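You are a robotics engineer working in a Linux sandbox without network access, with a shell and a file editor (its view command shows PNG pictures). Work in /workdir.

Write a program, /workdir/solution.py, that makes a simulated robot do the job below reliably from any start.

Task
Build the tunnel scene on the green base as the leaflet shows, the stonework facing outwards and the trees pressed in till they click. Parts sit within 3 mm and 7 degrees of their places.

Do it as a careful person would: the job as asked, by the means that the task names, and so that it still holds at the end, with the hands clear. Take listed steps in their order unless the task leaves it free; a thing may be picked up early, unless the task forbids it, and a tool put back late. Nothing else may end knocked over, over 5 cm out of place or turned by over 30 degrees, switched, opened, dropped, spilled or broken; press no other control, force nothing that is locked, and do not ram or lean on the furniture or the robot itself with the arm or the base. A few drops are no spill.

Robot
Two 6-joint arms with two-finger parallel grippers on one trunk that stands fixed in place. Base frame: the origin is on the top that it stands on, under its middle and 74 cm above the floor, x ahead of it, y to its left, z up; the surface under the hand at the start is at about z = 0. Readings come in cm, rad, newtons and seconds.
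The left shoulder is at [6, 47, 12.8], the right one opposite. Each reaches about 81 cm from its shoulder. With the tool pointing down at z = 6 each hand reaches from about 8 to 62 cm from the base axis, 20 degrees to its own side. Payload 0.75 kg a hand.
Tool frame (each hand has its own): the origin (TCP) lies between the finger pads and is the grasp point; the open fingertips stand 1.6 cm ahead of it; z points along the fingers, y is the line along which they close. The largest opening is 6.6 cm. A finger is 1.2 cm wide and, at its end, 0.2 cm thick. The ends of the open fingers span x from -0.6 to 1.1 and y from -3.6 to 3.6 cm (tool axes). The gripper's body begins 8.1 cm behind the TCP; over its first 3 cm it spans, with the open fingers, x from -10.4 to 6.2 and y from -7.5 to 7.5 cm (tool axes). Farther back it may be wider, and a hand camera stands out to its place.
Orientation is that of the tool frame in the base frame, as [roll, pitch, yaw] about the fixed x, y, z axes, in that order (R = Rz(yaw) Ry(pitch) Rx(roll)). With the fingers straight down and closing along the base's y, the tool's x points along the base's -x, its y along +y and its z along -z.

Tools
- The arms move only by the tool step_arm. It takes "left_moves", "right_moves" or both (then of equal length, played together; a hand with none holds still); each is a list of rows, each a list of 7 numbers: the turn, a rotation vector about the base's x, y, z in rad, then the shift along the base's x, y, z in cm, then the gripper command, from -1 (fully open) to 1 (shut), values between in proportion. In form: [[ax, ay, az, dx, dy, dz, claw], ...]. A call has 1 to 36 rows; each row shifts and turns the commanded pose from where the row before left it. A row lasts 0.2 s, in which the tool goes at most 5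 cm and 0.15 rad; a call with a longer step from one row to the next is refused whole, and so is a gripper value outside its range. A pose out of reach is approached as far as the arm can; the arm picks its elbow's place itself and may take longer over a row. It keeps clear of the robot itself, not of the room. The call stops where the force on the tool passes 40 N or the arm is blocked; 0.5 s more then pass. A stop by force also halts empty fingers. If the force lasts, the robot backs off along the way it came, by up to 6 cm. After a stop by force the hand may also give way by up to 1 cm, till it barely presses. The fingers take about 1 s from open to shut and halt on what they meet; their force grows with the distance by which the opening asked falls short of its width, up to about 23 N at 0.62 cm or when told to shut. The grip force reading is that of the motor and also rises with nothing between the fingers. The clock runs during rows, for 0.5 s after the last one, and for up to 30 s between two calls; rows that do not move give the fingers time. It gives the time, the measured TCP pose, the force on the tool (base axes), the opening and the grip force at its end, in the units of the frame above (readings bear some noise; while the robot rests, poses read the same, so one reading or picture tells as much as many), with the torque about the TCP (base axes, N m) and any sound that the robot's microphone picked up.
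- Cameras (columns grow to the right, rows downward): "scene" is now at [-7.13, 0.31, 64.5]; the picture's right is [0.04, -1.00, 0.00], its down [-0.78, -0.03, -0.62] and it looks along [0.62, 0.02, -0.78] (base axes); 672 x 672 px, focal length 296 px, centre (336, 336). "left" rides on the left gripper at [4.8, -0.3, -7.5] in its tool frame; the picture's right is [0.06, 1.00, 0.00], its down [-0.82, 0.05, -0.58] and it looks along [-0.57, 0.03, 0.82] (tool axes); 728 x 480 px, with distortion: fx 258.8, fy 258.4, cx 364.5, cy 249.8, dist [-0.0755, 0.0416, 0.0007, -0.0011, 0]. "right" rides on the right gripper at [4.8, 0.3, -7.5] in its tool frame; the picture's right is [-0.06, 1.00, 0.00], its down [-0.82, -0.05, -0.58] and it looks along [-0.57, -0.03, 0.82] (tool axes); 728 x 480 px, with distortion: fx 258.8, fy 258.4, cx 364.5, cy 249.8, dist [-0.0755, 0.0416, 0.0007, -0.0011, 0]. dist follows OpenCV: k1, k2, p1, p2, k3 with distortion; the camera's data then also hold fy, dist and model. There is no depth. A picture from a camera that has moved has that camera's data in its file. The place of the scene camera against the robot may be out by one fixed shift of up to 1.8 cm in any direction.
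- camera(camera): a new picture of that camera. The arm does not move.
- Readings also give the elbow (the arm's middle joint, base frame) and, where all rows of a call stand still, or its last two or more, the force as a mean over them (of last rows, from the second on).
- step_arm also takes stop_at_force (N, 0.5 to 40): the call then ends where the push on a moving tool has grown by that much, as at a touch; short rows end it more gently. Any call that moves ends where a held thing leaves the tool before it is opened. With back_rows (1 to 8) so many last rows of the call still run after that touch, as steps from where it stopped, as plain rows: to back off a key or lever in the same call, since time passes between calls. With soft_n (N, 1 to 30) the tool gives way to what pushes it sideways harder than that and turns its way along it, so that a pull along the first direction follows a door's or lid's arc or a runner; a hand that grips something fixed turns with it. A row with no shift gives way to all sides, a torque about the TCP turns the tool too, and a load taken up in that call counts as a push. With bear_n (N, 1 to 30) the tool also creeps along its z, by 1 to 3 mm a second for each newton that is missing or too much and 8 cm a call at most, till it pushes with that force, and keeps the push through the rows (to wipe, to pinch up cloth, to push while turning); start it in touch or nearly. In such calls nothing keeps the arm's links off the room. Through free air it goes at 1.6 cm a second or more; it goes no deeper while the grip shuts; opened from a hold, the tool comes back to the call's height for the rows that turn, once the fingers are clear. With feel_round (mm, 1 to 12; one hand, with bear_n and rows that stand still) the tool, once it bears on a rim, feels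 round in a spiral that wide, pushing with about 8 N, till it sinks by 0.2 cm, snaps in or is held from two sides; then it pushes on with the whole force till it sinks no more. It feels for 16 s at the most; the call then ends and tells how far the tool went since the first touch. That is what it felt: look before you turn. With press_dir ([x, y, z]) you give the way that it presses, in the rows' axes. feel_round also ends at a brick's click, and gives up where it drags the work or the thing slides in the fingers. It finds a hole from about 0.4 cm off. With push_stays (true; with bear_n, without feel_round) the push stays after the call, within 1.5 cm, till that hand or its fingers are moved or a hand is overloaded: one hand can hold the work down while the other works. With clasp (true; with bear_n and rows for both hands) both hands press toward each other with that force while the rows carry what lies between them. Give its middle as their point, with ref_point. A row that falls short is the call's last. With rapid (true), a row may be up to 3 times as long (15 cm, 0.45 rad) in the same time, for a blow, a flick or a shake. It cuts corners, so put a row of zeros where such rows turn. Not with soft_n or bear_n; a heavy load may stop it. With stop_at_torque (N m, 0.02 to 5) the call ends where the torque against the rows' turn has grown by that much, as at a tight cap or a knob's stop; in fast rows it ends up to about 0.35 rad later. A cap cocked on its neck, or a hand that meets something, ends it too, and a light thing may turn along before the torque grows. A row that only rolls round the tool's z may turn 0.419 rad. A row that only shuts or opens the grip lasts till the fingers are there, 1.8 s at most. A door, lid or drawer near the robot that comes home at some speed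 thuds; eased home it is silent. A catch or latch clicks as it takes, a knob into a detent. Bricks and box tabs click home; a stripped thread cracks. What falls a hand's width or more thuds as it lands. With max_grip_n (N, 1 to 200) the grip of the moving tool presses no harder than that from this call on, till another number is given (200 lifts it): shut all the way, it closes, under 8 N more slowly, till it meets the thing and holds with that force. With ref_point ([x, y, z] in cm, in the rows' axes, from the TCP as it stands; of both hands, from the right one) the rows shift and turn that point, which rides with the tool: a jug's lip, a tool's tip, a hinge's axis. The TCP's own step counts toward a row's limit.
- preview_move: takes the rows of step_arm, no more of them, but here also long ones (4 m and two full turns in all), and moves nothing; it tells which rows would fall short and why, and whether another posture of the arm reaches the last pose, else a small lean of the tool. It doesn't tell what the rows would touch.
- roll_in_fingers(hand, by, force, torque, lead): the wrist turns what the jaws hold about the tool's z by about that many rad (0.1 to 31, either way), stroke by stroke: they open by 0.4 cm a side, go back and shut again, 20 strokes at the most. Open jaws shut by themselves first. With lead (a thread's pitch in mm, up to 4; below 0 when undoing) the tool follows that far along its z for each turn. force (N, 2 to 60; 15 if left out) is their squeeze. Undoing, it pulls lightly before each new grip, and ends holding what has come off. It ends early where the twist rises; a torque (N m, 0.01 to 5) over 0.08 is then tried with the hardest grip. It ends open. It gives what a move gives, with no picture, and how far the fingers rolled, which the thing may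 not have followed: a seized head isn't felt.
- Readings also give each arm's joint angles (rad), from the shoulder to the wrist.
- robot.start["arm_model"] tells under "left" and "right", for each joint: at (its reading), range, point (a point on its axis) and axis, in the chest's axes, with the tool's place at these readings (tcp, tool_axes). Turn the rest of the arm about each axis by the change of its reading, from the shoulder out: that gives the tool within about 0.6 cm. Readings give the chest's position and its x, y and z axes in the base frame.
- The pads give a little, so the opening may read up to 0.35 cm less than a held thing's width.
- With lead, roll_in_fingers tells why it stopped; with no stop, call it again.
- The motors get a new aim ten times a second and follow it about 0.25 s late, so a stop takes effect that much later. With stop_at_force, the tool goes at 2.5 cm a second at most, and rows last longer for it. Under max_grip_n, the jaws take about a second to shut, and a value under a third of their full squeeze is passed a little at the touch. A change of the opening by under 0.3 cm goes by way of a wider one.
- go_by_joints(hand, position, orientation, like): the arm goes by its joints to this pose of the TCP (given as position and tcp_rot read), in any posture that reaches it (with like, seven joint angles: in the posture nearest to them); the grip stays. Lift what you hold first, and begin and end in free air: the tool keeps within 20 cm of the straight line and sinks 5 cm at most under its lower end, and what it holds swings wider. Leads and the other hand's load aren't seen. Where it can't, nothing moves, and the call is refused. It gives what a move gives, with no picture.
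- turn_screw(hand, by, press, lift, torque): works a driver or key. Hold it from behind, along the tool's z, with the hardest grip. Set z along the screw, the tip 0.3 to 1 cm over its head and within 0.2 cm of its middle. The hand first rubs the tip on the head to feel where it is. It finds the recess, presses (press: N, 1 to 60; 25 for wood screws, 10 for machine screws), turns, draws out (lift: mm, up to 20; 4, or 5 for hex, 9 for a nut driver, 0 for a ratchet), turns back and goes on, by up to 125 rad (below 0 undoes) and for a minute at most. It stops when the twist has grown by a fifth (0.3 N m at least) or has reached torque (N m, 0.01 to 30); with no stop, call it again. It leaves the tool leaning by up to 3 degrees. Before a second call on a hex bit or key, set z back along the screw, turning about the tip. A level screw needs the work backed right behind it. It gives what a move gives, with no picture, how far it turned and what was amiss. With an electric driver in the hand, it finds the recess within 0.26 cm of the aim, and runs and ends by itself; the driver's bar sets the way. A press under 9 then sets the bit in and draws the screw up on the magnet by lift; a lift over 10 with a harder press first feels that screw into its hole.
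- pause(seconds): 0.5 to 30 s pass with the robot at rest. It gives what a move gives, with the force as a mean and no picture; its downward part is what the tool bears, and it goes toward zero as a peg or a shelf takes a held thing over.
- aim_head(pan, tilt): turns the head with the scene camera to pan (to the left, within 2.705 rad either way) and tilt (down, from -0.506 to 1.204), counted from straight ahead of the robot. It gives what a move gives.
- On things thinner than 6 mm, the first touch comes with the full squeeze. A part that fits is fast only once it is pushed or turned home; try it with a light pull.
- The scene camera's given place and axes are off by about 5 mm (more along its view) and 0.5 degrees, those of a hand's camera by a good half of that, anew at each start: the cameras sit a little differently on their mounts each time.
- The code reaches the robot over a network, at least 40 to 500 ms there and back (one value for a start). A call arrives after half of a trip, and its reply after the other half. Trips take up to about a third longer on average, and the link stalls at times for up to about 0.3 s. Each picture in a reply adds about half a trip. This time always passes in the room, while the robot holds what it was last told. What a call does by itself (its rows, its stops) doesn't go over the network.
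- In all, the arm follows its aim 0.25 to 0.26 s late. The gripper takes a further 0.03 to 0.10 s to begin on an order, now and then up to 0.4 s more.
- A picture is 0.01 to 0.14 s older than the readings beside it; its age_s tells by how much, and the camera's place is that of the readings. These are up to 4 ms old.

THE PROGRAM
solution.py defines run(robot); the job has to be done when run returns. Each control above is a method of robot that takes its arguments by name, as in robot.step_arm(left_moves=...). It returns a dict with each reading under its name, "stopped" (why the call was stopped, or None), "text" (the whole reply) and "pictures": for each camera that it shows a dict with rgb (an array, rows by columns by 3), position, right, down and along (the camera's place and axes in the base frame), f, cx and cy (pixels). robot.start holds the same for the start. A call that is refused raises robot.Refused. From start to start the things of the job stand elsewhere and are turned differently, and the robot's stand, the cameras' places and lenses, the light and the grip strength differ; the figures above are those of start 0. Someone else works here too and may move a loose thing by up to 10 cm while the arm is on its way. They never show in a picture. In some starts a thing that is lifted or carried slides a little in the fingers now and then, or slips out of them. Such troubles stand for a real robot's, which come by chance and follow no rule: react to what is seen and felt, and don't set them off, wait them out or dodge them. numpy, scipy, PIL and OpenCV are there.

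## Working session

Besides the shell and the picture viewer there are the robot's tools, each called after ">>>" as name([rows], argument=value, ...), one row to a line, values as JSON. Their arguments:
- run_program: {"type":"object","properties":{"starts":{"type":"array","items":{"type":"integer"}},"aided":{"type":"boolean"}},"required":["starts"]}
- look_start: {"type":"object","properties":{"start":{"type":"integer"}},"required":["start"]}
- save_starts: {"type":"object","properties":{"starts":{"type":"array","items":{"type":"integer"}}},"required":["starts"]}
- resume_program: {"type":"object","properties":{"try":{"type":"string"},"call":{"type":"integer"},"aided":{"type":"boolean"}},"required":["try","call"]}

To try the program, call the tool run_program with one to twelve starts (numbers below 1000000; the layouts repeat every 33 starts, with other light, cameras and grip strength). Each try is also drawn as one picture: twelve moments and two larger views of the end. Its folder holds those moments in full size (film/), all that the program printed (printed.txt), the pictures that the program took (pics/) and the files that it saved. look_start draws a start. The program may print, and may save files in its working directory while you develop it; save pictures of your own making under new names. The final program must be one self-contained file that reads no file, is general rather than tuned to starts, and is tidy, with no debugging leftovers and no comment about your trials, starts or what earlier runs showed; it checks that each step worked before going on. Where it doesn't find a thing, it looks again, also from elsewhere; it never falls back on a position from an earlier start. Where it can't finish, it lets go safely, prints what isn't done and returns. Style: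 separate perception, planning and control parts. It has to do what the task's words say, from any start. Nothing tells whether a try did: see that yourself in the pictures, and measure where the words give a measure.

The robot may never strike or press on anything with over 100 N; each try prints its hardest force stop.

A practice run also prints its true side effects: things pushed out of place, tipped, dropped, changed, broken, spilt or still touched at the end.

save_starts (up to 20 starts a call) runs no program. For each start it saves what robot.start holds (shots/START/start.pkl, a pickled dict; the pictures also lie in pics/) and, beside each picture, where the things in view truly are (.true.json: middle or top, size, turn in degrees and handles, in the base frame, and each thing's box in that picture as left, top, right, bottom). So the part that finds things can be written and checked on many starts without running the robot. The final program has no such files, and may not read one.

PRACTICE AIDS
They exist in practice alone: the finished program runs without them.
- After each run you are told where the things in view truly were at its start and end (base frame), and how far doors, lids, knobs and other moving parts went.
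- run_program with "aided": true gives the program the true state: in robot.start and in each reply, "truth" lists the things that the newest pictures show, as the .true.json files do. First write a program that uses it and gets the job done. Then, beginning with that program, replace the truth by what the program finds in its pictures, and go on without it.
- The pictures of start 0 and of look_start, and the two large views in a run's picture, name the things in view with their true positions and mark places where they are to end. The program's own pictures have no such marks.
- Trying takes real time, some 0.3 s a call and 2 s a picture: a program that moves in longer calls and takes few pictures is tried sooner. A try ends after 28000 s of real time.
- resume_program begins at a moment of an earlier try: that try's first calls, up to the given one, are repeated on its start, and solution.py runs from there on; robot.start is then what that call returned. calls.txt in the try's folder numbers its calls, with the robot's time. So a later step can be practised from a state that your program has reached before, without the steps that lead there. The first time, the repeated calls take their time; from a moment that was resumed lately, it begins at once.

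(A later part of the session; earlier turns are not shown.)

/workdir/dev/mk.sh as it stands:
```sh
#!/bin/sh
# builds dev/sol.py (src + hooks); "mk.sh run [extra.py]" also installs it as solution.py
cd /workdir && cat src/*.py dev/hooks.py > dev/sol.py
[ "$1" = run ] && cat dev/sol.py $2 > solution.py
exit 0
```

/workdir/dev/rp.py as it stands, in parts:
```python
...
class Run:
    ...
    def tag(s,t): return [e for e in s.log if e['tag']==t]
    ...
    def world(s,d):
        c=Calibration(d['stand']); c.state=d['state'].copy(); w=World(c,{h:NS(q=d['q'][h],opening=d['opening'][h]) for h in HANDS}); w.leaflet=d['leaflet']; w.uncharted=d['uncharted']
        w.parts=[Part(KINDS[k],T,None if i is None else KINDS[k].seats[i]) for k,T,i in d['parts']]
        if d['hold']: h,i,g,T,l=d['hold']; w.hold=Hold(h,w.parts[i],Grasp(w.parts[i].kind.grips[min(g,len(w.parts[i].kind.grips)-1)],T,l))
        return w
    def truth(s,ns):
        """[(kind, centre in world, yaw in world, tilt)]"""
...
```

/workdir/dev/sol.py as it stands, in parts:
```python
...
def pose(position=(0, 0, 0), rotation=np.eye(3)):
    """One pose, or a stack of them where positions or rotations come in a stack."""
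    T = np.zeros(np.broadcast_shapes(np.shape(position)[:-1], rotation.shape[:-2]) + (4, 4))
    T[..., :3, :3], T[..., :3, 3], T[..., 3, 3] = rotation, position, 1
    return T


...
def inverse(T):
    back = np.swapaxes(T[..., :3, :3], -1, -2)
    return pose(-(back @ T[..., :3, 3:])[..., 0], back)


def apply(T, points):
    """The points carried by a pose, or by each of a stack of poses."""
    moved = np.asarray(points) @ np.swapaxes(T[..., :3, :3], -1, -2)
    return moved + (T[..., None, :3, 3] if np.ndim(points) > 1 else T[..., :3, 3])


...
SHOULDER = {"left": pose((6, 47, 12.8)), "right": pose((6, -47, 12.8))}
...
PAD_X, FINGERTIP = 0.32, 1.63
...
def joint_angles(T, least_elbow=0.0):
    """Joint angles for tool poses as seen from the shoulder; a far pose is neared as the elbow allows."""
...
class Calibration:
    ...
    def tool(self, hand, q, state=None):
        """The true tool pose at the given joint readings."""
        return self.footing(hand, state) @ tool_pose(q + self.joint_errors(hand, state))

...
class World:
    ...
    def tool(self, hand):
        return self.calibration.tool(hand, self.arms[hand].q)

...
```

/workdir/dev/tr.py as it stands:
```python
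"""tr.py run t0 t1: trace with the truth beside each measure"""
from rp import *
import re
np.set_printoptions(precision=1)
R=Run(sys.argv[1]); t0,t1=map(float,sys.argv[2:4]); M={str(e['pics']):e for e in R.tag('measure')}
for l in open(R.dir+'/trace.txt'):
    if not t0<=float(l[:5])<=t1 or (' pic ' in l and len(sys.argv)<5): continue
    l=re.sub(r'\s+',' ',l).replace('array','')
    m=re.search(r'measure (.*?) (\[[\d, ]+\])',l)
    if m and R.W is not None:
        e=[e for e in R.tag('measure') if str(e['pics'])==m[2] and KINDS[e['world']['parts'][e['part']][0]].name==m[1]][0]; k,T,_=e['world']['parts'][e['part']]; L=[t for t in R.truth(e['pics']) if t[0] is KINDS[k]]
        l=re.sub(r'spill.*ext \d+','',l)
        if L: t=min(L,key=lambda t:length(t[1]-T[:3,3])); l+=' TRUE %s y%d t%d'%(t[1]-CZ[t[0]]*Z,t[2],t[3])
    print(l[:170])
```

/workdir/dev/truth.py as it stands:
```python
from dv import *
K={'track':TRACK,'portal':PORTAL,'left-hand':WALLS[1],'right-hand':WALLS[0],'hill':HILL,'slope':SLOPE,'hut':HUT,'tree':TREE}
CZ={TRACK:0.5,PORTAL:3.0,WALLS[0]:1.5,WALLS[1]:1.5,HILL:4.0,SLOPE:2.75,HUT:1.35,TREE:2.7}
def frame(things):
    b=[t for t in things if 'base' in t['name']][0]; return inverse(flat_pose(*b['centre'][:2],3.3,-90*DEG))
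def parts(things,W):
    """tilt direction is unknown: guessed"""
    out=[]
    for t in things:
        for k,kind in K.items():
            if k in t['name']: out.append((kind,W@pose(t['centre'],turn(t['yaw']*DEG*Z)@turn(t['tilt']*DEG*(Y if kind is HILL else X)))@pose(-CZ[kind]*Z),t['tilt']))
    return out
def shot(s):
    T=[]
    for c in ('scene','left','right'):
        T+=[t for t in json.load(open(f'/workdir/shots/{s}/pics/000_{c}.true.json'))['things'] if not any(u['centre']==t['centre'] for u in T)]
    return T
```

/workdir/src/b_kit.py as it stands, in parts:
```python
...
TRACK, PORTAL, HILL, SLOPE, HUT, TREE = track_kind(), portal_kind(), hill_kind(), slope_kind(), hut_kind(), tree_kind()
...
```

View /workdir/start0/pics/000_scene.png

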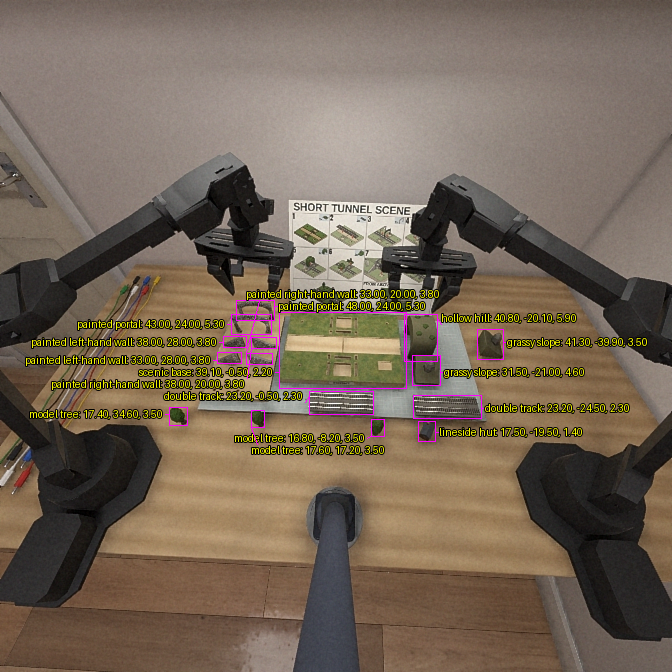

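View /workdir/runs/011_start15/film.png

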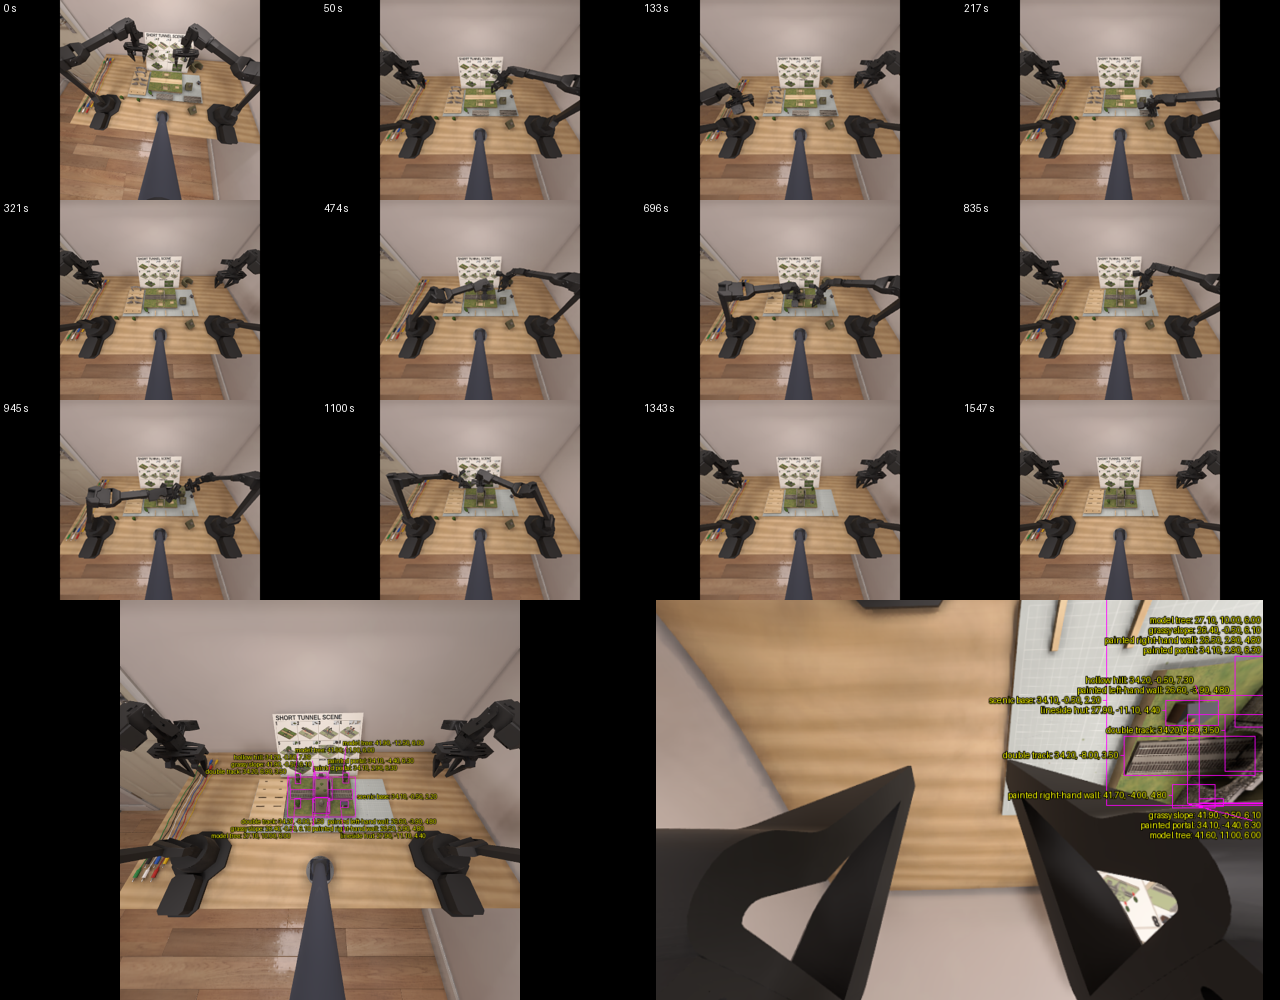

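```bash
cd /workdir/dev && ./mk.sh && python tr.py 011_15 250 900 | cut -c1-160
```

```text
 252 lower True 2 [-0.1 0.1 0.21] [-1.6, -1.4, 2.6] 
 252 measure track [45, 46] agr 0.78 sup 0.91  [ 0.01 -0.01 -0.02 -0.02 -0.26 -0. ]  TRUE [ 7.3  0.1 -0.1] y0 t1
 256 grip right 6.48 6.46 
 258 measure track [47, 48] agr 0.86 sup 0.97  [ 0.04 0.03 -0.09 1.85 -0.22 -0.27]  TRUE [ 7.4  0.1 -0.1] y0 t3
 268 plan portal [3.4 0. ] ('left', 0, 'from', ([-24.54, 3.93, -1.06]), 'to', ([3.4 , 0.02, 0.01]), 'tilt 22', 'call', 135) 
 270 grip left 2.1 2.11 
 274 measure portal [50] agr 0.73 sup 0.91  [-0.01 -0.04 0.01 -0.26 0.03 -0.04]  TRUE [-24.5   3.9  -1. ] y0 t0
 276 trim 1 [-0.04 0.03 0.16 0.35 0.22 0.13] 
 278 trim 0 [ 0.02 -0.04 0.13 0.09 0.1 -0.08] 
 280 grip left 0 0.49 
 293 measure portal [51, 52] agr 0.71 sup 0.28  [-0.02 -0.03 -0. -0.24 0.2 -0.23]  TRUE [ 3.4 -0.1  2.8] y90 t0
 293 trim 0 [-0.03 0.04 -0.16 -0.15 0.09 0.28] 
 297 lower True 2 [-0.03 0.12 -0. ] [5.1, -11.7, 1.3] 
 297 measure portal [53, 54] agr 0.70 sup 0.37  [-0.01 -0.02 0.02 -0.02 0.01 -0. ]  TRUE [3.4 0.1 1.3] y90 t0
 299 trim 1 [ 0.04 -0.05 0.09 -0.03 -0.03 -0.05] 
 305 lower True 3 [-0.1 0.01 0.01] [-1.2, 3.3, -0.9] 
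 305 measure portal [55, 56] agr 0.66 sup 0.35  [ 0.03 -0.04 -0.04 -0.71 0.06 0.09]  TRUE [3.3 0.  0. ] y90 t0
 309 grip left 2.1 2.09 
 311 measure portal [57, 58] agr 0.71 sup 0.53  [ 0.04 0.01 -0.02 0.12 0.02 -0.1 ]  TRUE [3.4 0.  0. ] y90 t0
 321 plan portal [-3.4 0. ] ('left', 0, 'from', ([-24.52, 8.91, -1.05]), 'to', ([-3.4 , 0.01, 0.01]), 'tilt 7', 'call', 165) 
 322 grip left 2.1 2.09 
 326 measure portal [60] agr 0.81 sup 0.93  [-0.01 -0. 0. 0.25 -0.17 -0.21]  TRUE [-24.5   8.9  -1. ] y0 t0
 331 trim 3 [-0.03 -0.04 0.04 -0.37 -0.59 0.02] 
 336 trim 2 [ 0.02 0.04 -0.04 0.18 -0.15 -0.09] 
 337 grip left 0 0.49 
 349 measure portal [61, 62] agr 0.80 sup 0.38  [ 0.04 0.01 0.07 0.03 -0.21 -0.07]  TRUE [-3.3 -0.1  2.9] y-90 t1
 355 trim 4 [-0.05 0.06 -0.21 0.05 0.27 -0.36] 
 360 lower True 3 [0.12 0.1 0.12] [2.5, -5.6, 2.5] 
 360 measure portal [63, 64] agr 0.79 sup 0.51  [ 0.02 0. -0. -0. -0.21 0.15]  TRUE [-3.2  0.1  1.4] y-90 t1
 363 trim 1 [ 0.04 -0.03 -0.06 0.03 0.09 0.08] 
 368 lower False 2 [0.16 0.06 0.53] [-0.1, -1.5, 6.3] 
 368 measure portal [65, 66] agr 0.72 sup 0.57  [-0.01 -0.06 0. -0.44 0.25 -0.1 ]  TRUE [-3.3  0.1  0.6] y270 t1
 368 SETBACK the portal hasn't gone in 
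 371 plan portal [-3.4 0. ] ('left', 0, 'from', ([-24.52, 8.91, -1.04]), 'to', ([-3.4 , 0.01, 0.01]), 'tilt 8', 'call', 196) 
 381 measure portal [67, 68] agr 0.72 sup 0.41  [ 0. -0.06 -0.01 -0.34 -0.39 -0.12]  TRUE [-3.8  0.   2.3] y-90 t1
 390 trim 6 [-0.04 -0.05 -0.06 0.01 0.61 0.04] 
 394 lower True 2 [-0.1 0.06 0.04] [-1.7, 3.8, -0.6] 
 394 measure portal [69, 70] agr 0.73 sup 0.53  [ 0.02 0.04 0.01 0.26 0.3 -0.02]  TRUE [-3.4  0.1  1.3] y-90 t1
 397 trim 2 [-0. -0.02 -0. -0.11 -0.02 0.01] 
 406 lower True 4 [ 0.03 0.03 -0.04] [-6.3, 9.7, -1.4] 
 406 measure portal [71, 72] agr 0.70 sup 0.55  [ 0.08 -0.14 -0.08 -1.18 -0.98 -0.05]  TRUE [-3.4  0.   0. ] y-90 t0
 410 grip left 2.1 2.09 
 412 measure portal [73, 74] agr 0.72 sup 0.65  [-0.02 0. -0.02 0.11 -0.12 -0.05]  TRUE [-3.4  0.   0. ] y-90 t0
 422 plan right-hand wall [3.4 7.58] ('left', 3, 'from', ([-20.47, -1.06, -1.08]), 'to', ([3.39, 7.59, 0.01]), 'tilt 22', 'call', 228) 
 424 grip left 2.1 2.09 
 428 measure right-hand wall [76] agr 0.89 sup 0.99  [-0.01 -0.05 0. -0.32 -0.24 0.45]  TRUE [-20.5  -1.1  -1. ] y0 t0
 436 trim 5 [-0.04 0.02 0.02 0.72 0.54 0.12] 
 438 trim 0 [-0.03 -0.01 0.07 0.28 -0.03 0.33] 
 439 grip left 0 0.42 
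 459 measure right-hand wall [77, 78] agr 0.75 sup 0.73  [ 0.05 -0.06 0.07 -0.17 -0.04 -0.24]  TRUE [3.4 8.5 3.6] y90 t1
 461 trim 1 [ 0.05 0.05 0.18 0. -0.07 -0.12] 
 463 lower True 1 [ 0. 0.23 -0.03] [2.4, -4.9, -0.2] 
 463 measure right-hand wall [79, 80] agr 0.76 sup 0.74  [ 0.01 -0.03 0.07 -1.35 -0.54 0.49]  TRUE [3.4 7.9 1.3] y90 t1
 474 trim 7 [-0.09 -0.08 0.33 -0.12 0.1 0.33] 
 481 lower True 3 [ 0. -0.02 0.05] [-4.5, 9.7, -2.0] 
 481 measure right-hand wall [81, 82] agr 0.82 sup 0.75  [-0. 0.1 -0.17 3.55 0.43 0.28]  TRUE [3.4 7.6 0.1] y90 t1
 484 grip left 2.1 2.12 
 486 measure right-hand wall [83, 84] agr 0.77 sup 0.90  [-0. -0. -0.03 -0.68 -0.19 -0.08]  TRUE [3.4 7.6 0. ] y90 t0
 497 plan left-hand wall [-3.4 7.58] ('left', 0, 'from', ([-28.53, -6.09, -1.07]), 'to', ([-3.4 , 7.59, 0.01]), 'tilt 7', 'call', 269) 
 498 grip left 2.1 2.12 
 503 measure left-hand wall [86] agr 0.98 sup 0.98  [-0.01 -0.04 0.11 0.26 0.16 0.15]  TRUE [-28.5  -6.1  -1. ] y0 t0
 509 trim 4 [-0.05 -0. 0. 0.08 0.42 0.26] 
 511 trim 0 [-0.03 -0.02 -0.01 0.11 0.03 -0.35] 
 512 grip left 0 0.42 
 525 measure left-hand wall [87, 88] agr 0.69 sup 0.66  [-0.03 -0.01 0.02 -0.02 0.53 -0.11]  TRUE [-3.4  8.3  2. ] y270 t1
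 529 trim 2 [-0.02 -0.05 0.21 -0.41 -0.63 -0.13] 
 530 lower True 1 [0.15 0.38 0.14] [8.4, -12.0, -0.2] 
 530 measure left-hand wall [89, 90] agr 0.75 sup 0.66  [ 0.01 0.01 -0.02 -0.05 -0.07 -0.08]  TRUE [-3.2  8.   1.4] y-90 t1
 534 trim 2 [ 0.01 0.01 -0.12 0.96 -0.33 -0.02] 
 541 lower False 3 [0.03 0.1 0.55] [-6.1, 7.5, 2.1] 
 541 measure left-hand wall [91, 92] agr 0.80 sup 0.66  [-0. 0. -0. 0.02 -0.04 0.1 ]  TRUE [-3.4  7.7  0.6] y-90 t1
 541 SETBACK the left-hand wall hasn't gone in 
 544 plan left-hand wall [-3.4 7.58] ('left', 0, 'from', ([-28.54, -6.13, -0.96]), 'to', ([-3.4 , 7.6 , 0.01]), 'tilt 8', 'call', 297) 
 555 measure left-hand wall [93, 94] agr 0.68 sup 0.67  [-0.03 0.01 -0.01 -0.28 0.09 -0.03]  TRUE [-3.4  8.6  2.6] y270 t0
 561 trim 4 [-0.04 0.02 -0.14 0.66 -0.27 0.06] 
 565 lower True 2 [ 0.18 0.21 -0.19] [7.6, -10.2, 0.8] 
 565 measure left-hand wall [95, 96] agr 0.74 sup 0.69  [ 0.04 -0.04 -0.08 -0.05 -0.07 -0.05]  TRUE [-3.2  7.8  1.1] y270 t1
 570 trim 3 [ 0.02 -0.04 -0.11 0.35 -0.35 0.1 ] 
 575 lower False 2 [0.1 0.17 0.55] [5.4, -6.6, 7.5] 
 575 measure left-hand wall [97, 98] agr 0.74 sup 0.67  [ 0.01 0.02 0.03 0.18 -0.02 0.01]  TRUE [-3.3  7.7  0.7] y270 t1
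 575 SETBACK the left-hand wall hasn't gone in 
 578 plan left-hand wall [-3.4 7.58] ('left', 0, 'from', ([-28.54, -6.13, -0.96]), 'to', ([-3.39, 7.61, 0.01]), 'tilt 8', 'call', 319) 
 590 measure left-hand wall [99, 100] agr 0.73 sup 0.67  [-0.1 0.02 0.02 -0.02 1.77 -0.12]  TRUE [-3.3  8.5  2.7] y-90 t0
 596 trim 4 [ 0.07 -0. 0.3 0.03 -0.33 -0.12] 
 598 lower True 1 [-0.07 0.12 0.12] [2.3, -4.7, -1.5] 
 598 measure left-hand wall [101, 102] agr 0.75 sup 0.70  [-0. -0.02 0. 0.15 0.12 -0.11]  TRUE [-3.4  7.8  1.4] y-90 t2
 600 trim 1 [-0.06 0.02 -0.13 0.28 0.2 -0.15] 
 608 lower True 4 [-0.07 0.05 -0.03] [0.5, 1.3, 0.8] 
 608 measure left-hand wall [103, 104] agr 0.83 sup 0.65  [ 0.1 0.03 -0.04 1.04 -1.9 0.35]  TRUE [-3.4  7.6  0. ] y-90 t2
 612 grip left 2.1 2.12 
 614 measure left-hand wall [105, 106] agr 0.88 sup 0.90  [ 0.03 -0.01 -0. -0.25 0.35 0.16]  TRUE [-3.4  7.6  0. ] y-90 t0
 627 plan right-hand wall [-3.4 -7.58] ('left', 0, 'from', ([-20.48, -6.09, -1.1 ]), 'to', ([-3.39, -7.54, 0.02]), 'tilt 0', 'call', 347) 
 628 grip left 2.1 2.12 
 632 measure right-hand wall [108] agr 0.85 sup 0.96  [ 0.01 -0.02 0.01 -0.15 0. -0.11]  TRUE [-20.5  -6.1  -1. ] y0 t0
 634 trim 1 [-0.01 0.06 -0.04 -0.34 0.01 0.2 ] 
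 638 trim 1 [ 0.01 -0.04 -0.1 0.06 0.26 -0.06] 
 639 grip left 0 0.42 
 650 measure right-hand wall [109, 110] agr 0.74 sup 0.69  [-0.03 0.05 0.09 0.25 0.37 0.17]  TRUE [-3.4 -8.4  3. ] y270 t1
 652 trim 1 [ 0.02 0.01 -0.23 -0.21 -0.16 -0.07] 
 657 lower True 3 [0.08 0.06 0.14] [1.0, -4.0, 0.2] 
 657 measure right-hand wall [111, 112] agr 0.77 sup 0.72  [-0.08 -0.04 -0.05 0.29 1.91 0.96]  TRUE [-3.2 -7.5  1.5] y270 t1
 660 trim 1 [ 0. -0.02 0.08 0.09 -0.03 -0.33] 
 665 lower False 2 [-0.06 -0.03 0.5 ] [-0.1, -1.0, 8.1] 
 665 measure right-hand wall [113, 114] agr 0.82 sup 0.70  [ 0.03 0.02 0.04 0.35 -0.15 -1.29]  TRUE [-3.4 -7.5  0.6] y269 t2
 665 SETBACK the right-hand wall hasn't gone in 
 668 plan right-hand wall [-3.4 -7.58] ('left', 0, 'from', ([-20.47, -6.11, -1.09]), 'to', ([-3.39, -7.55, 0.02]), 'tilt 2', 'call', 372) 
 677 measure right-hand wall [115, 116] agr 0.73 sup 0.67  [ 0.03 0.03 0.03 -0.03 0.21 0.16]  TRUE [-3.4 -8.4  2.7] y270 t2
 677 trim 0 [ 0.04 -0.01 -0.03 0.04 -0.21 -0.03] 
 684 lower True 4 [-0.05 -0.02 0.14] [1.3, -0.5, -0.5] 
 684 measure right-hand wall [117, 118] agr 0.73 sup 0.66  [-0.05 -0.01 -0.01 -0.07 -0.65 0.95]  TRUE [-3.4 -7.6  1.4] y270 t3
 688 trim 2 [-0. 0.03 -0.1 0.24 0.49 -0.05] 
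 696 lower True 4 [-0.08 0. 0.02] [-2.2, 3.9, -0.9] 
 696 measure right-hand wall [119, 120] agr 0.82 sup 0.62  [ 0.08 -0.07 -0.05 -0.41 -2.1 -0.75]  TRUE [-3.4 -7.6  0. ] y269 t2
 699 grip left 2.1 2.12 
 701 measure right-hand wall [121, 122] agr 0.81 sup 0.86  [ 0.1 0.04 -0. 0.58 -0.6 -1.56]  TRUE [-3.4 -7.6  0. ] y269 t0
 712 plan left-hand wall [ 3.4 -7.58] ('left', 0, 'from', ([-28.44, -1.14, -1.06]), 'to', ([ 3.42, -7.56, 0.02]), 'tilt 7', 'call', 400) 
 713 grip left 2.1 2.12 
 718 measure left-hand wall [124] agr 0.97 sup 0.90  [-0.08 0.04 0.08 0.39 1.23 -0.14]  TRUE [-28.5  -1.1  -1. ] y0 t0
 720 trim 1 [-0.03 0.03 -0. 0.11 -0.11 -0.11] 
 725 trim 2 [-0.02 0.03 -0.1 0.27 0.32 0.05] 
 726 grip left 0 0.42 
 740 measure left-hand wall [125, 126] agr 0.76 sup 0.71  [-0.05 -0.07 0.04 -0.83 2.56 1.74]  TRUE [ 3.4 -8.6  3. ] y90 t1
 744 trim 2 [-0.03 0.01 0.19 0.04 0.04 0.29] 
 748 lower True 2 [0.04 0.07 0.1 ] [2.7, -9.1, 1.3] 
 748 measure left-hand wall [127, 128] agr 0.83 sup 0.77  [-0.02 -0.01 0. -0.09 0.07 -0.04]  TRUE [ 3.5 -7.5  1.4] y88 t3
 753 trim 3 [-0.01 -0.06 0.09 -0.16 0.59 0.1 ] 
 758 lower False 2 [-0.05 0.03 0.55] [-1.4, 2.6, 4.9] 
 758 measure left-hand wall [129, 130] agr 0.80 sup 0.76  [-0.01 0.02 0.01 -0. 0.07 -0.05]  TRUE [ 3.4 -7.5  0.6] y88 t2
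 758 SETBACK the left-hand wall hasn't gone in 
 761 plan left-hand wall [ 3.4 -7.58] ('left', 0, 'from', ([-28.52, -1.1 , -0.98]), 'to', ([ 3.42, -7.56, 0.02]), 'tilt 9', 'call', 428) 
 772 measure left-hand wall [131, 132] agr 0.80 sup 0.71  [ 0. -0.01 -0.01 -0.11 0.11 0.13]  TRUE [ 3.4 -8.3  2.4] y88 t3
 774 trim 1 [-0.03 -0.05 0.22 0.15 0.12 0.27] 
 782 lower True 5 [-0.08 -0.02 0.2 ] [-3.2, 9.4, -2.1] 
 782 measure left-hand wall [133, 134] agr 0.75 sup 0.77  [ 0. -0.01 -0.01 0.21 0.07 -0.07]  TRUE [ 3.4 -7.6  1.5] y88 t3
 784 trim 1 [-0.04 -0.04 -0.18 -0.22 -0.07 -0.02] 
 792 lower False 3 [-0.04 0.05 0.56] [-2.8, 3.9, 2.7] 
 792 measure left-hand wall [135, 136] agr 0.77 sup 0.78  [-0.02 0.01 -0.01 0.42 0.02 -0.09]  TRUE [ 3.4 -7.5  0.6] y89 t3
 792 SETBACK the left-hand wall hasn't gone in 
 795 plan left-hand wall [ 3.4 -7.58] ('left', 0, 'from', ([-28.52, -1.1 , -0.98]), 'to', ([ 3.42, -7.56, 0.02]), 'tilt 9', 'call', 449) 
 804 measure left-hand wall [137, 138] agr 0.81 sup 0.79  [ 0.01 -0.01 0. -0.49 0.14 0.08]  TRUE [ 3.3 -8.4  2.4] y88 t3
 808 trim 2 [ 0.04 -0.05 -0.01 -0.56 -0.06 0.3 ] 
 812 lower True 2 [-0.13 -0.07 0.13] [-3.3, 9.1, -3.8] 
 812 measure left-hand wall [139, 140] agr 0.84 sup 0.79  [-0.01 0.02 0.02 -0.06 -0.09 0.1 ]  TRUE [ 3.3 -7.6  1.5] y88 t3
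 815 trim 2 [-0.03 -0.02 -0.18 -0.09 0.35 0.25] 
 824 lower True 4 [-0.13 0.03 0.03] [-2.7, 6.6, 0.3] 
 824 measure left-hand wall [141, 142] agr 0.76 sup 0.78  [ 0. -0.01 0. 0.31 0.11 0.23]  TRUE [ 3.3 -7.5  0.1] y89 t3
 827 grip left 2.1 2.12 
 829 measure left-hand wall [143, 144] agr 0.84 sup 0.91  [ 0.15 -0.01 -0.12 -0.3 -0.46 -1.23]  TRUE [ 3.4 -7.5  0. ] y89 t0
 838 plan hill [0. 0.] ('right', 5, 'from', ([31.69, 17.33, -0.43]), 'to', ([ 10. , -30.1 , -0.42]), 'tilt 8', 'call', 477) 
 842 grip right 2.42 2.48 
 846 measure hill [146] agr 0.62 sup 0.39  [-0.05 -0.06 -0.01 -0.05 -0.01 0.16]  TRUE [29.4 20.5 -4.4] y-76 t90
 849 trim 2 [ 0.05 -0.01 -0.02 -0.27 0.23 -0.17] 
 854 trim 2 [-0.03 0.02 -0.07 -0.02 -0.14 -0.14] 
 855 grip right 0 0.85 
 870 measure hill [147, 148] agr 0.49 sup 0.58  [-0.01 0.02 -0.01 0.02 -0.07 0.02]  TRUE [ 10.2 -26.3  -3. ] y135 t90
 874 trim 3 [-0.02 0.06 0.13 -0.14 -0.01 -0.07] 
 876 lower True 1 [0.11 0.06 0.14] [0.6, 3.8, -1.9] 
 876 measure hill [149, 150] agr 0.54 sup 0.59  [ 0.02 -0. 0.03 -0.06 0.07 -0.18]  TRUE [ 10.1 -26.1  -3.8] y138 t90
 878 trim 1 [ 0.04 -0.02 0.11 0.04 0.12 -0.02] 
 883 lower True 2 [-0.13 0.03 0. ] [0.0, -3.9, 3.2] 
 883 measure hill [151, 152] agr 0.56 sup 0.59  [-0.02 -0.01 0.01 0.31 0.21 0.12]  TRUE [  9.8 -26.1  -4.4] y-6 t90
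 886 grip right 2.42 2.45 
 888 measure hill [153, 154] agr 0.60 sup 0.65  [ 0.02 -0.02 -0.04 -0.2 -0.53 -0.01]  TRUE [  9.8 -26.1  -4.4] y102 t90
 897 plan hill [0. 0.] ('right', 5, 'from', ([ 9.84, -30.1 , -0.41]), 'to', ([19.5, 4. , -1.4]), 'tilt 45', 'call', 511) 
 899 grip right 2.42 2.45 
```

```bash
cd /workdir/dev && cat > t33.py <<'E'
from rp import *
np.set_printoptions(precision=2)
R=Run('011_15'); last=None
for n in sorted(R.cam):
    L=[(round(t[1][0],1),t[3]) for t in R.truth([n]) if t[0] is PORTAL and 2<t[1][0]<5]
    if L and L!=last: print(n,R.cam[n]['t'],L); last=L
R=Run('011_10')
calls=R.tag('call')
for e in R.tag('setback'):
    if 'portal doesn' in e['text']:
        m=[x for x in R.tag('measure') if x['t']<=e['t']][-2]; w=R.world(m['world']); h=w.hold.hand
        print(e, h, m['result']['pose'][:3,3], m['result']['pose'][:3,2])
        for c in calls:
            if m['t']-6<=c['t']<=e['t'] and c['name']=='step_arm':
                r=c['reply']; T=pose(r[h+'_position'],Rotation.from_euler('xyz',r[h+'_tcp_rot']).as_matrix()); q=joint_angles(inverse(SHOULDER[h])@T); T=w.calibration.tool(h,q)
                print('  %.1f'%c['t'],len(c['args'][h+'_moves']),apply(T,(PAD_X,0,FINGERTIP)),T[:3,2],r[h+'_opening'],r[h+'_contact_force'])
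E
python t33.py; python tr.py 011_15 900 1250 | cut -c1-150 | grep -v trim
```

```text
51 292.7 [(np.float64(3.4), 0)]
55 305.3 [(np.float64(3.3), 0)]
57 310.8 [(np.float64(3.4), 0)]
81 480.9 [(np.float64(3.3), 1)]
82 480.9 [(np.float64(3.4), 0)]
173 1029.1 [(np.float64(3.9), 8)]
{'tag': 'setback', 't': 484.2, 'text': "the portal doesn't sit right"} left [-3.33  0.07  0.03] [-0.01  0.    1.  ]
  473.2 6 [-3.37  0.14  5.89] [ 0.02  0.   -1.  ] 0.51 [0.1, -2.2, 2.8]
  475.1 6 [-3.42  0.09  5.42] [ 0.01  0.   -1.  ] 0.51 [-3.8, 6.0, -2.5]
  477.0 4 [-3.37  0.1   5.5 ] [ 0.01  0.   -1.  ] 0.51 [-2.1, 3.6, -0.2]
  478.4 4 [-3.41  0.09  5.51] [ 0.01 -0.   -1.  ] 0.51 [-4.2, 5.8, -2.2]
  480.9 2 [-3.4   0.09  5.53] [ 0.01 -0.   -1.  ] 2.11 [-2.1, 0.9, -0.7]
  482.1 7 [-3.24  0.19  7.91] [ 0.01  0.   -1.  ] 2.11 [3.5, -5.0, 1.0]
  484.2 15 [-36.22  -7.4   21.14] [ 0.04 -0.03 -1.  ] 2.11 [0.0, -0.4, 0.2]
{'tag': 'setback', 't': 543.7, 'text': "the portal doesn't sit right"} left [-3.3   0.01 -0.03] [0.02 0.   1.  ]
  533.3 5 [-3.17  4.33  2.81] [ 0.8   0.06 -0.59] 0.86 [1.9, -0.7, 1.4]
  535.0 4 [-3.21  4.32  2.79] [ 0.8   0.05 -0.6 ] 0.86 [-0.3, 0.1, 1.4]
  536.5 4 [-3.21  4.32  2.8 ] [ 0.8   0.05 -0.59] 0.86 [2.8, -0.5, 1.9]
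  537.9 4 [-3.19  4.34  2.82] [ 0.8   0.06 -0.59] 0.86 [1.0, -0.6, 1.5]
  540.4 2 [-3.17  4.37  2.86] [ 0.81  0.06 -0.59] 2.46 [1.2, -0.4, 0.4]
  541.7 7 [-5.14  4.15  4.02] [ 0.8   0.05 -0.59] 2.46 [3.0, -2.9, -1.4]
  543.7 19 [-36.27  -7.45  21.23] [ 0.04 -0.02 -1.  ] 2.46 [1.0, 0.3, 2.2]
 906 measure hill [156] agr 0.63 sup 0.82  [-0.02 -0. -0. -0.3 -0.2 -0.14]  TRUE [  9.8 -26.1  -4.4] y102 t90
 918 grip right 0 0.88 
 939 measure hill [157, 158] agr 0.63 sup 0.71  [ 0.07 -0.06 0.17 -1.87 -0.31 0.43]  TRUE [19.5  4.3  0.2] y0 t2
 945 lower True 1 [0.06 0.04 0.1 ] [5.1, 1.5, -3.3] 
 945 measure hill [159, 160] agr 0.66 sup 0.73  [ 0.02 -0.01 -0.01 -0.07 -0.12 0.11]  TRUE [19.6  4.1 -0.9] y0 t0
 954 lower True 2 [-0.04 -0.02 0.02] [-3.1, -1.4, 1.1] 
 954 measure hill [161, 162] agr 0.69 sup 0.73  [-0.01 0.01 0. -0.15 -0.01 -0.12]  TRUE [19.5  4.  -1.4] y0 t1
 957 grip right 2.42 2.36 
 960 measure hill [163, 164] agr 0.69 sup 0.86  [-0.02 -0.01 -0.05 0.02 -0.46 0.13]  TRUE [19.4  3.9 -1.4] y0 t0
 970 plan hill [0. 0.] ('right', 0, 'from', ([19.42, 3.95, -1.39]), 'to', ([0.04, 0.02, 0.02]), 'tilt 15', 'call', 548) 
 972 grip right 6.6 6.6 
 975 measure hill [166] agr 0.62 sup 0.92  [ 0.03 -0. -0.03 -0.16 0.1 0.09]  TRUE [19.4  3.9 -1.4] y0 t0
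 989 grip right 0 5.73 
 999 measure hill [167, 168] agr 0.68 sup 0.83  [-0. -0.01 0.01 -0.1 -0.01 -0.19]  TRUE [-0.1  0.   8.6] y0 t0
 1006 lower True 2 [-0.07 -0. -0.13] [5.0, 9.9, 1.9] 
 1006 measure hill [169, 170] agr 0.66 sup 0.83  [ 0.02 -0. 0.01 0.08 0.05 0.03]  TRUE [0.  0.  6.5] y0 t0
 1019 lower True 6 [ 0.09 -0.16 -0.09] [0.1, -0.2, -1.9] 
 1019 measure hill [171, 172] agr 0.60 sup 0.84  [-0.04 0.02 -0.03 0.22 0.05 0.11]  TRUE [ 0.1 -0.2  1.2] y0 t0
 1029 lower True 3 [-0.08 0.05 0. ] [3.3, 5.0, 3.4] 
 1029 measure hill [173, 174] agr 0.60 sup 0.84  [ 0.04 -0.03 0. -0.4 -0.18 -0.21]  TRUE [0. 0. 0.] y0 t0
 1033 grip right 6.6 6.6 
 1035 measure hill [175, 176] agr 0.59 sup 0.82  [-0. 0.01 -0.04 -0.02 0.06 0.02]  TRUE [0. 0. 0.] y0 t0
 1044 plan slope [0. 7.7] ('right', 0, 'from', ([20.93, -4.88, -1.44]), 'to', ([0.03, 7.73, 0.01]), 'tilt 15', 'call', 595) 
 1046 grip right 3.8 3.81 
 1049 measure slope [178] agr 0.85 sup 0.96  [ 0. -0.01 0. -0.34 0.37 -0.12]  TRUE [20.9 -4.9 -1.5] y0 t0
 1057 grip right 0 2.14 
 1074 measure slope [179, 180] agr 0.76 sup 0.71  [ 0.02 -0.06 0.05 0.01 -0.09 -0.12]  TRUE [0.1 8.6 5.6] y180 t1
 1080 lower True 2 [ 0.05 -0.11 -0.18] [-2.4, -3.7, -2.8] 
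 1080 measure slope [181, 182] agr 0.74 sup 0.78  [-0.04 0.03 0.03 -0.07 0.03 0.2 ]  TRUE [0.  8.3 4. ] y180 t1
 1096 lower True 3 [ 0.01 -0.02 -0.45] [6.3, 7.8, -1.5] 
 1096 measure slope [183, 184] agr 0.71 sup 0.76  [ 0.01 -0.03 -0.06 -0.21 -0.59 0.1 ]  TRUE [0.  7.7 0.8] y180 t1
 1111 lower True 3 [-0.03 0.04 -0.01] [-0.1, -1.3, -0.8] 
 1111 measure slope [185, 186] agr 0.76 sup 0.76  [ 0.06 -0.02 -0.01 -0.49 -0.22 -0.16]  TRUE [0.1 7.7 0. ] y180 t0
 1115 grip right 3.8 3.84 
 1117 measure slope [187, 188] agr 0.74 sup 0.89  [-0.03 0.07 -0.23 0.15 -0.38 0.15]  TRUE [0.  7.7 0. ] y180 t0
 1128 plan slope [ 0. -7.7] ('right', 0, 'from', ([ 23.52, -26.16, -2.5 ]), 'to', ([ 0.04, -7.67, 0.02]), 'tilt 0', 'call', 645) 
 1130 grip right 3.8 3.84 
 1133 measure slope [190] agr 0.81 sup 0.92  [-0.03 0.03 -0.01 0.02 0.36 0. ]  TRUE [ 23.5 -26.1  -2.5] y27 t0
 1146 grip right 0 2.14 
 1157 measure slope [191, 192] agr 0.80 sup 0.78  [-0. 0.03 0.1 0.69 0.55 0.58]  TRUE [ 0.3 -8.3  6.1] y0 t1
 1173 lower True 4 [ 0.06 -0.04 0.12] [-3.5, -4.8, -2.7] 
 1173 measure slope [193, 194] agr 0.72 sup 0.85  [ 0.04 0.05 -0.02 1.01 -0.73 -1.48]  TRUE [-0.  -8.4  4.3] y0 t1
 1187 lower True 5 [ 0.03 -0.04 0.05] [1.1, 5.3, 0.2] 
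 1187 measure slope [195, 196] agr 0.68 sup 0.85  [-0.01 -0.02 -0.03 -0.65 -0.21 0.45]  TRUE [-0.  -7.7  1.4] y1 t1
 1197 lower True 3 [ 0.02 -0.03 0. ] [-1.5, -1.2, -0.6] 
 1197 measure slope [197, 198] agr 0.72 sup 0.87  [-0.01 0.11 -0.03 1.45 -0.01 0.56]  TRUE [-0.  -7.7  0. ] y1 t0
 1201 grip right 3.8 3.84 
 1203 measure slope [199, 200] agr 0.73 sup 0.92  [-0. -0.01 -0.02 0.3 -0.17 0.26]  TRUE [-0.  -7.7  0. ] y1 t0
 1212 plan hut [10.5 -6.2] ('right', 0, 'from', ([30.95, 1.54, -2.14]), 'to', ([10.53, -6.18, -0.27]), 'tilt 15', 'call', 699) 
 1214 grip right 4.55 4.56 
 1220 measure hut [202] agr 0.94 sup 0.92  [-0. 0. 0.01 -0.19 0.09 -0.01]  TRUE [30.9  1.5 -2.1] y-45 t0
 1232 grip right 0 3.08 
 1242 measure hut [203, 204] agr 0.79 sup 0.77  [-0. -0.03 0. -0.61 -0.03 0.03]  TRUE [10.6 -6.3  1.9] y0 t1
 1247 lower True 2 [ 0.1 0.04 -0.09] [-1.9, -1.3, -1.4] 
 1247 measure hut [205, 206] agr 0.78 sup 0.79  [ 0.02 -0.03 -0.02 0.05 0.18 -0.03]  TRUE [10.6 -6.1  0.4] y0 t0
```

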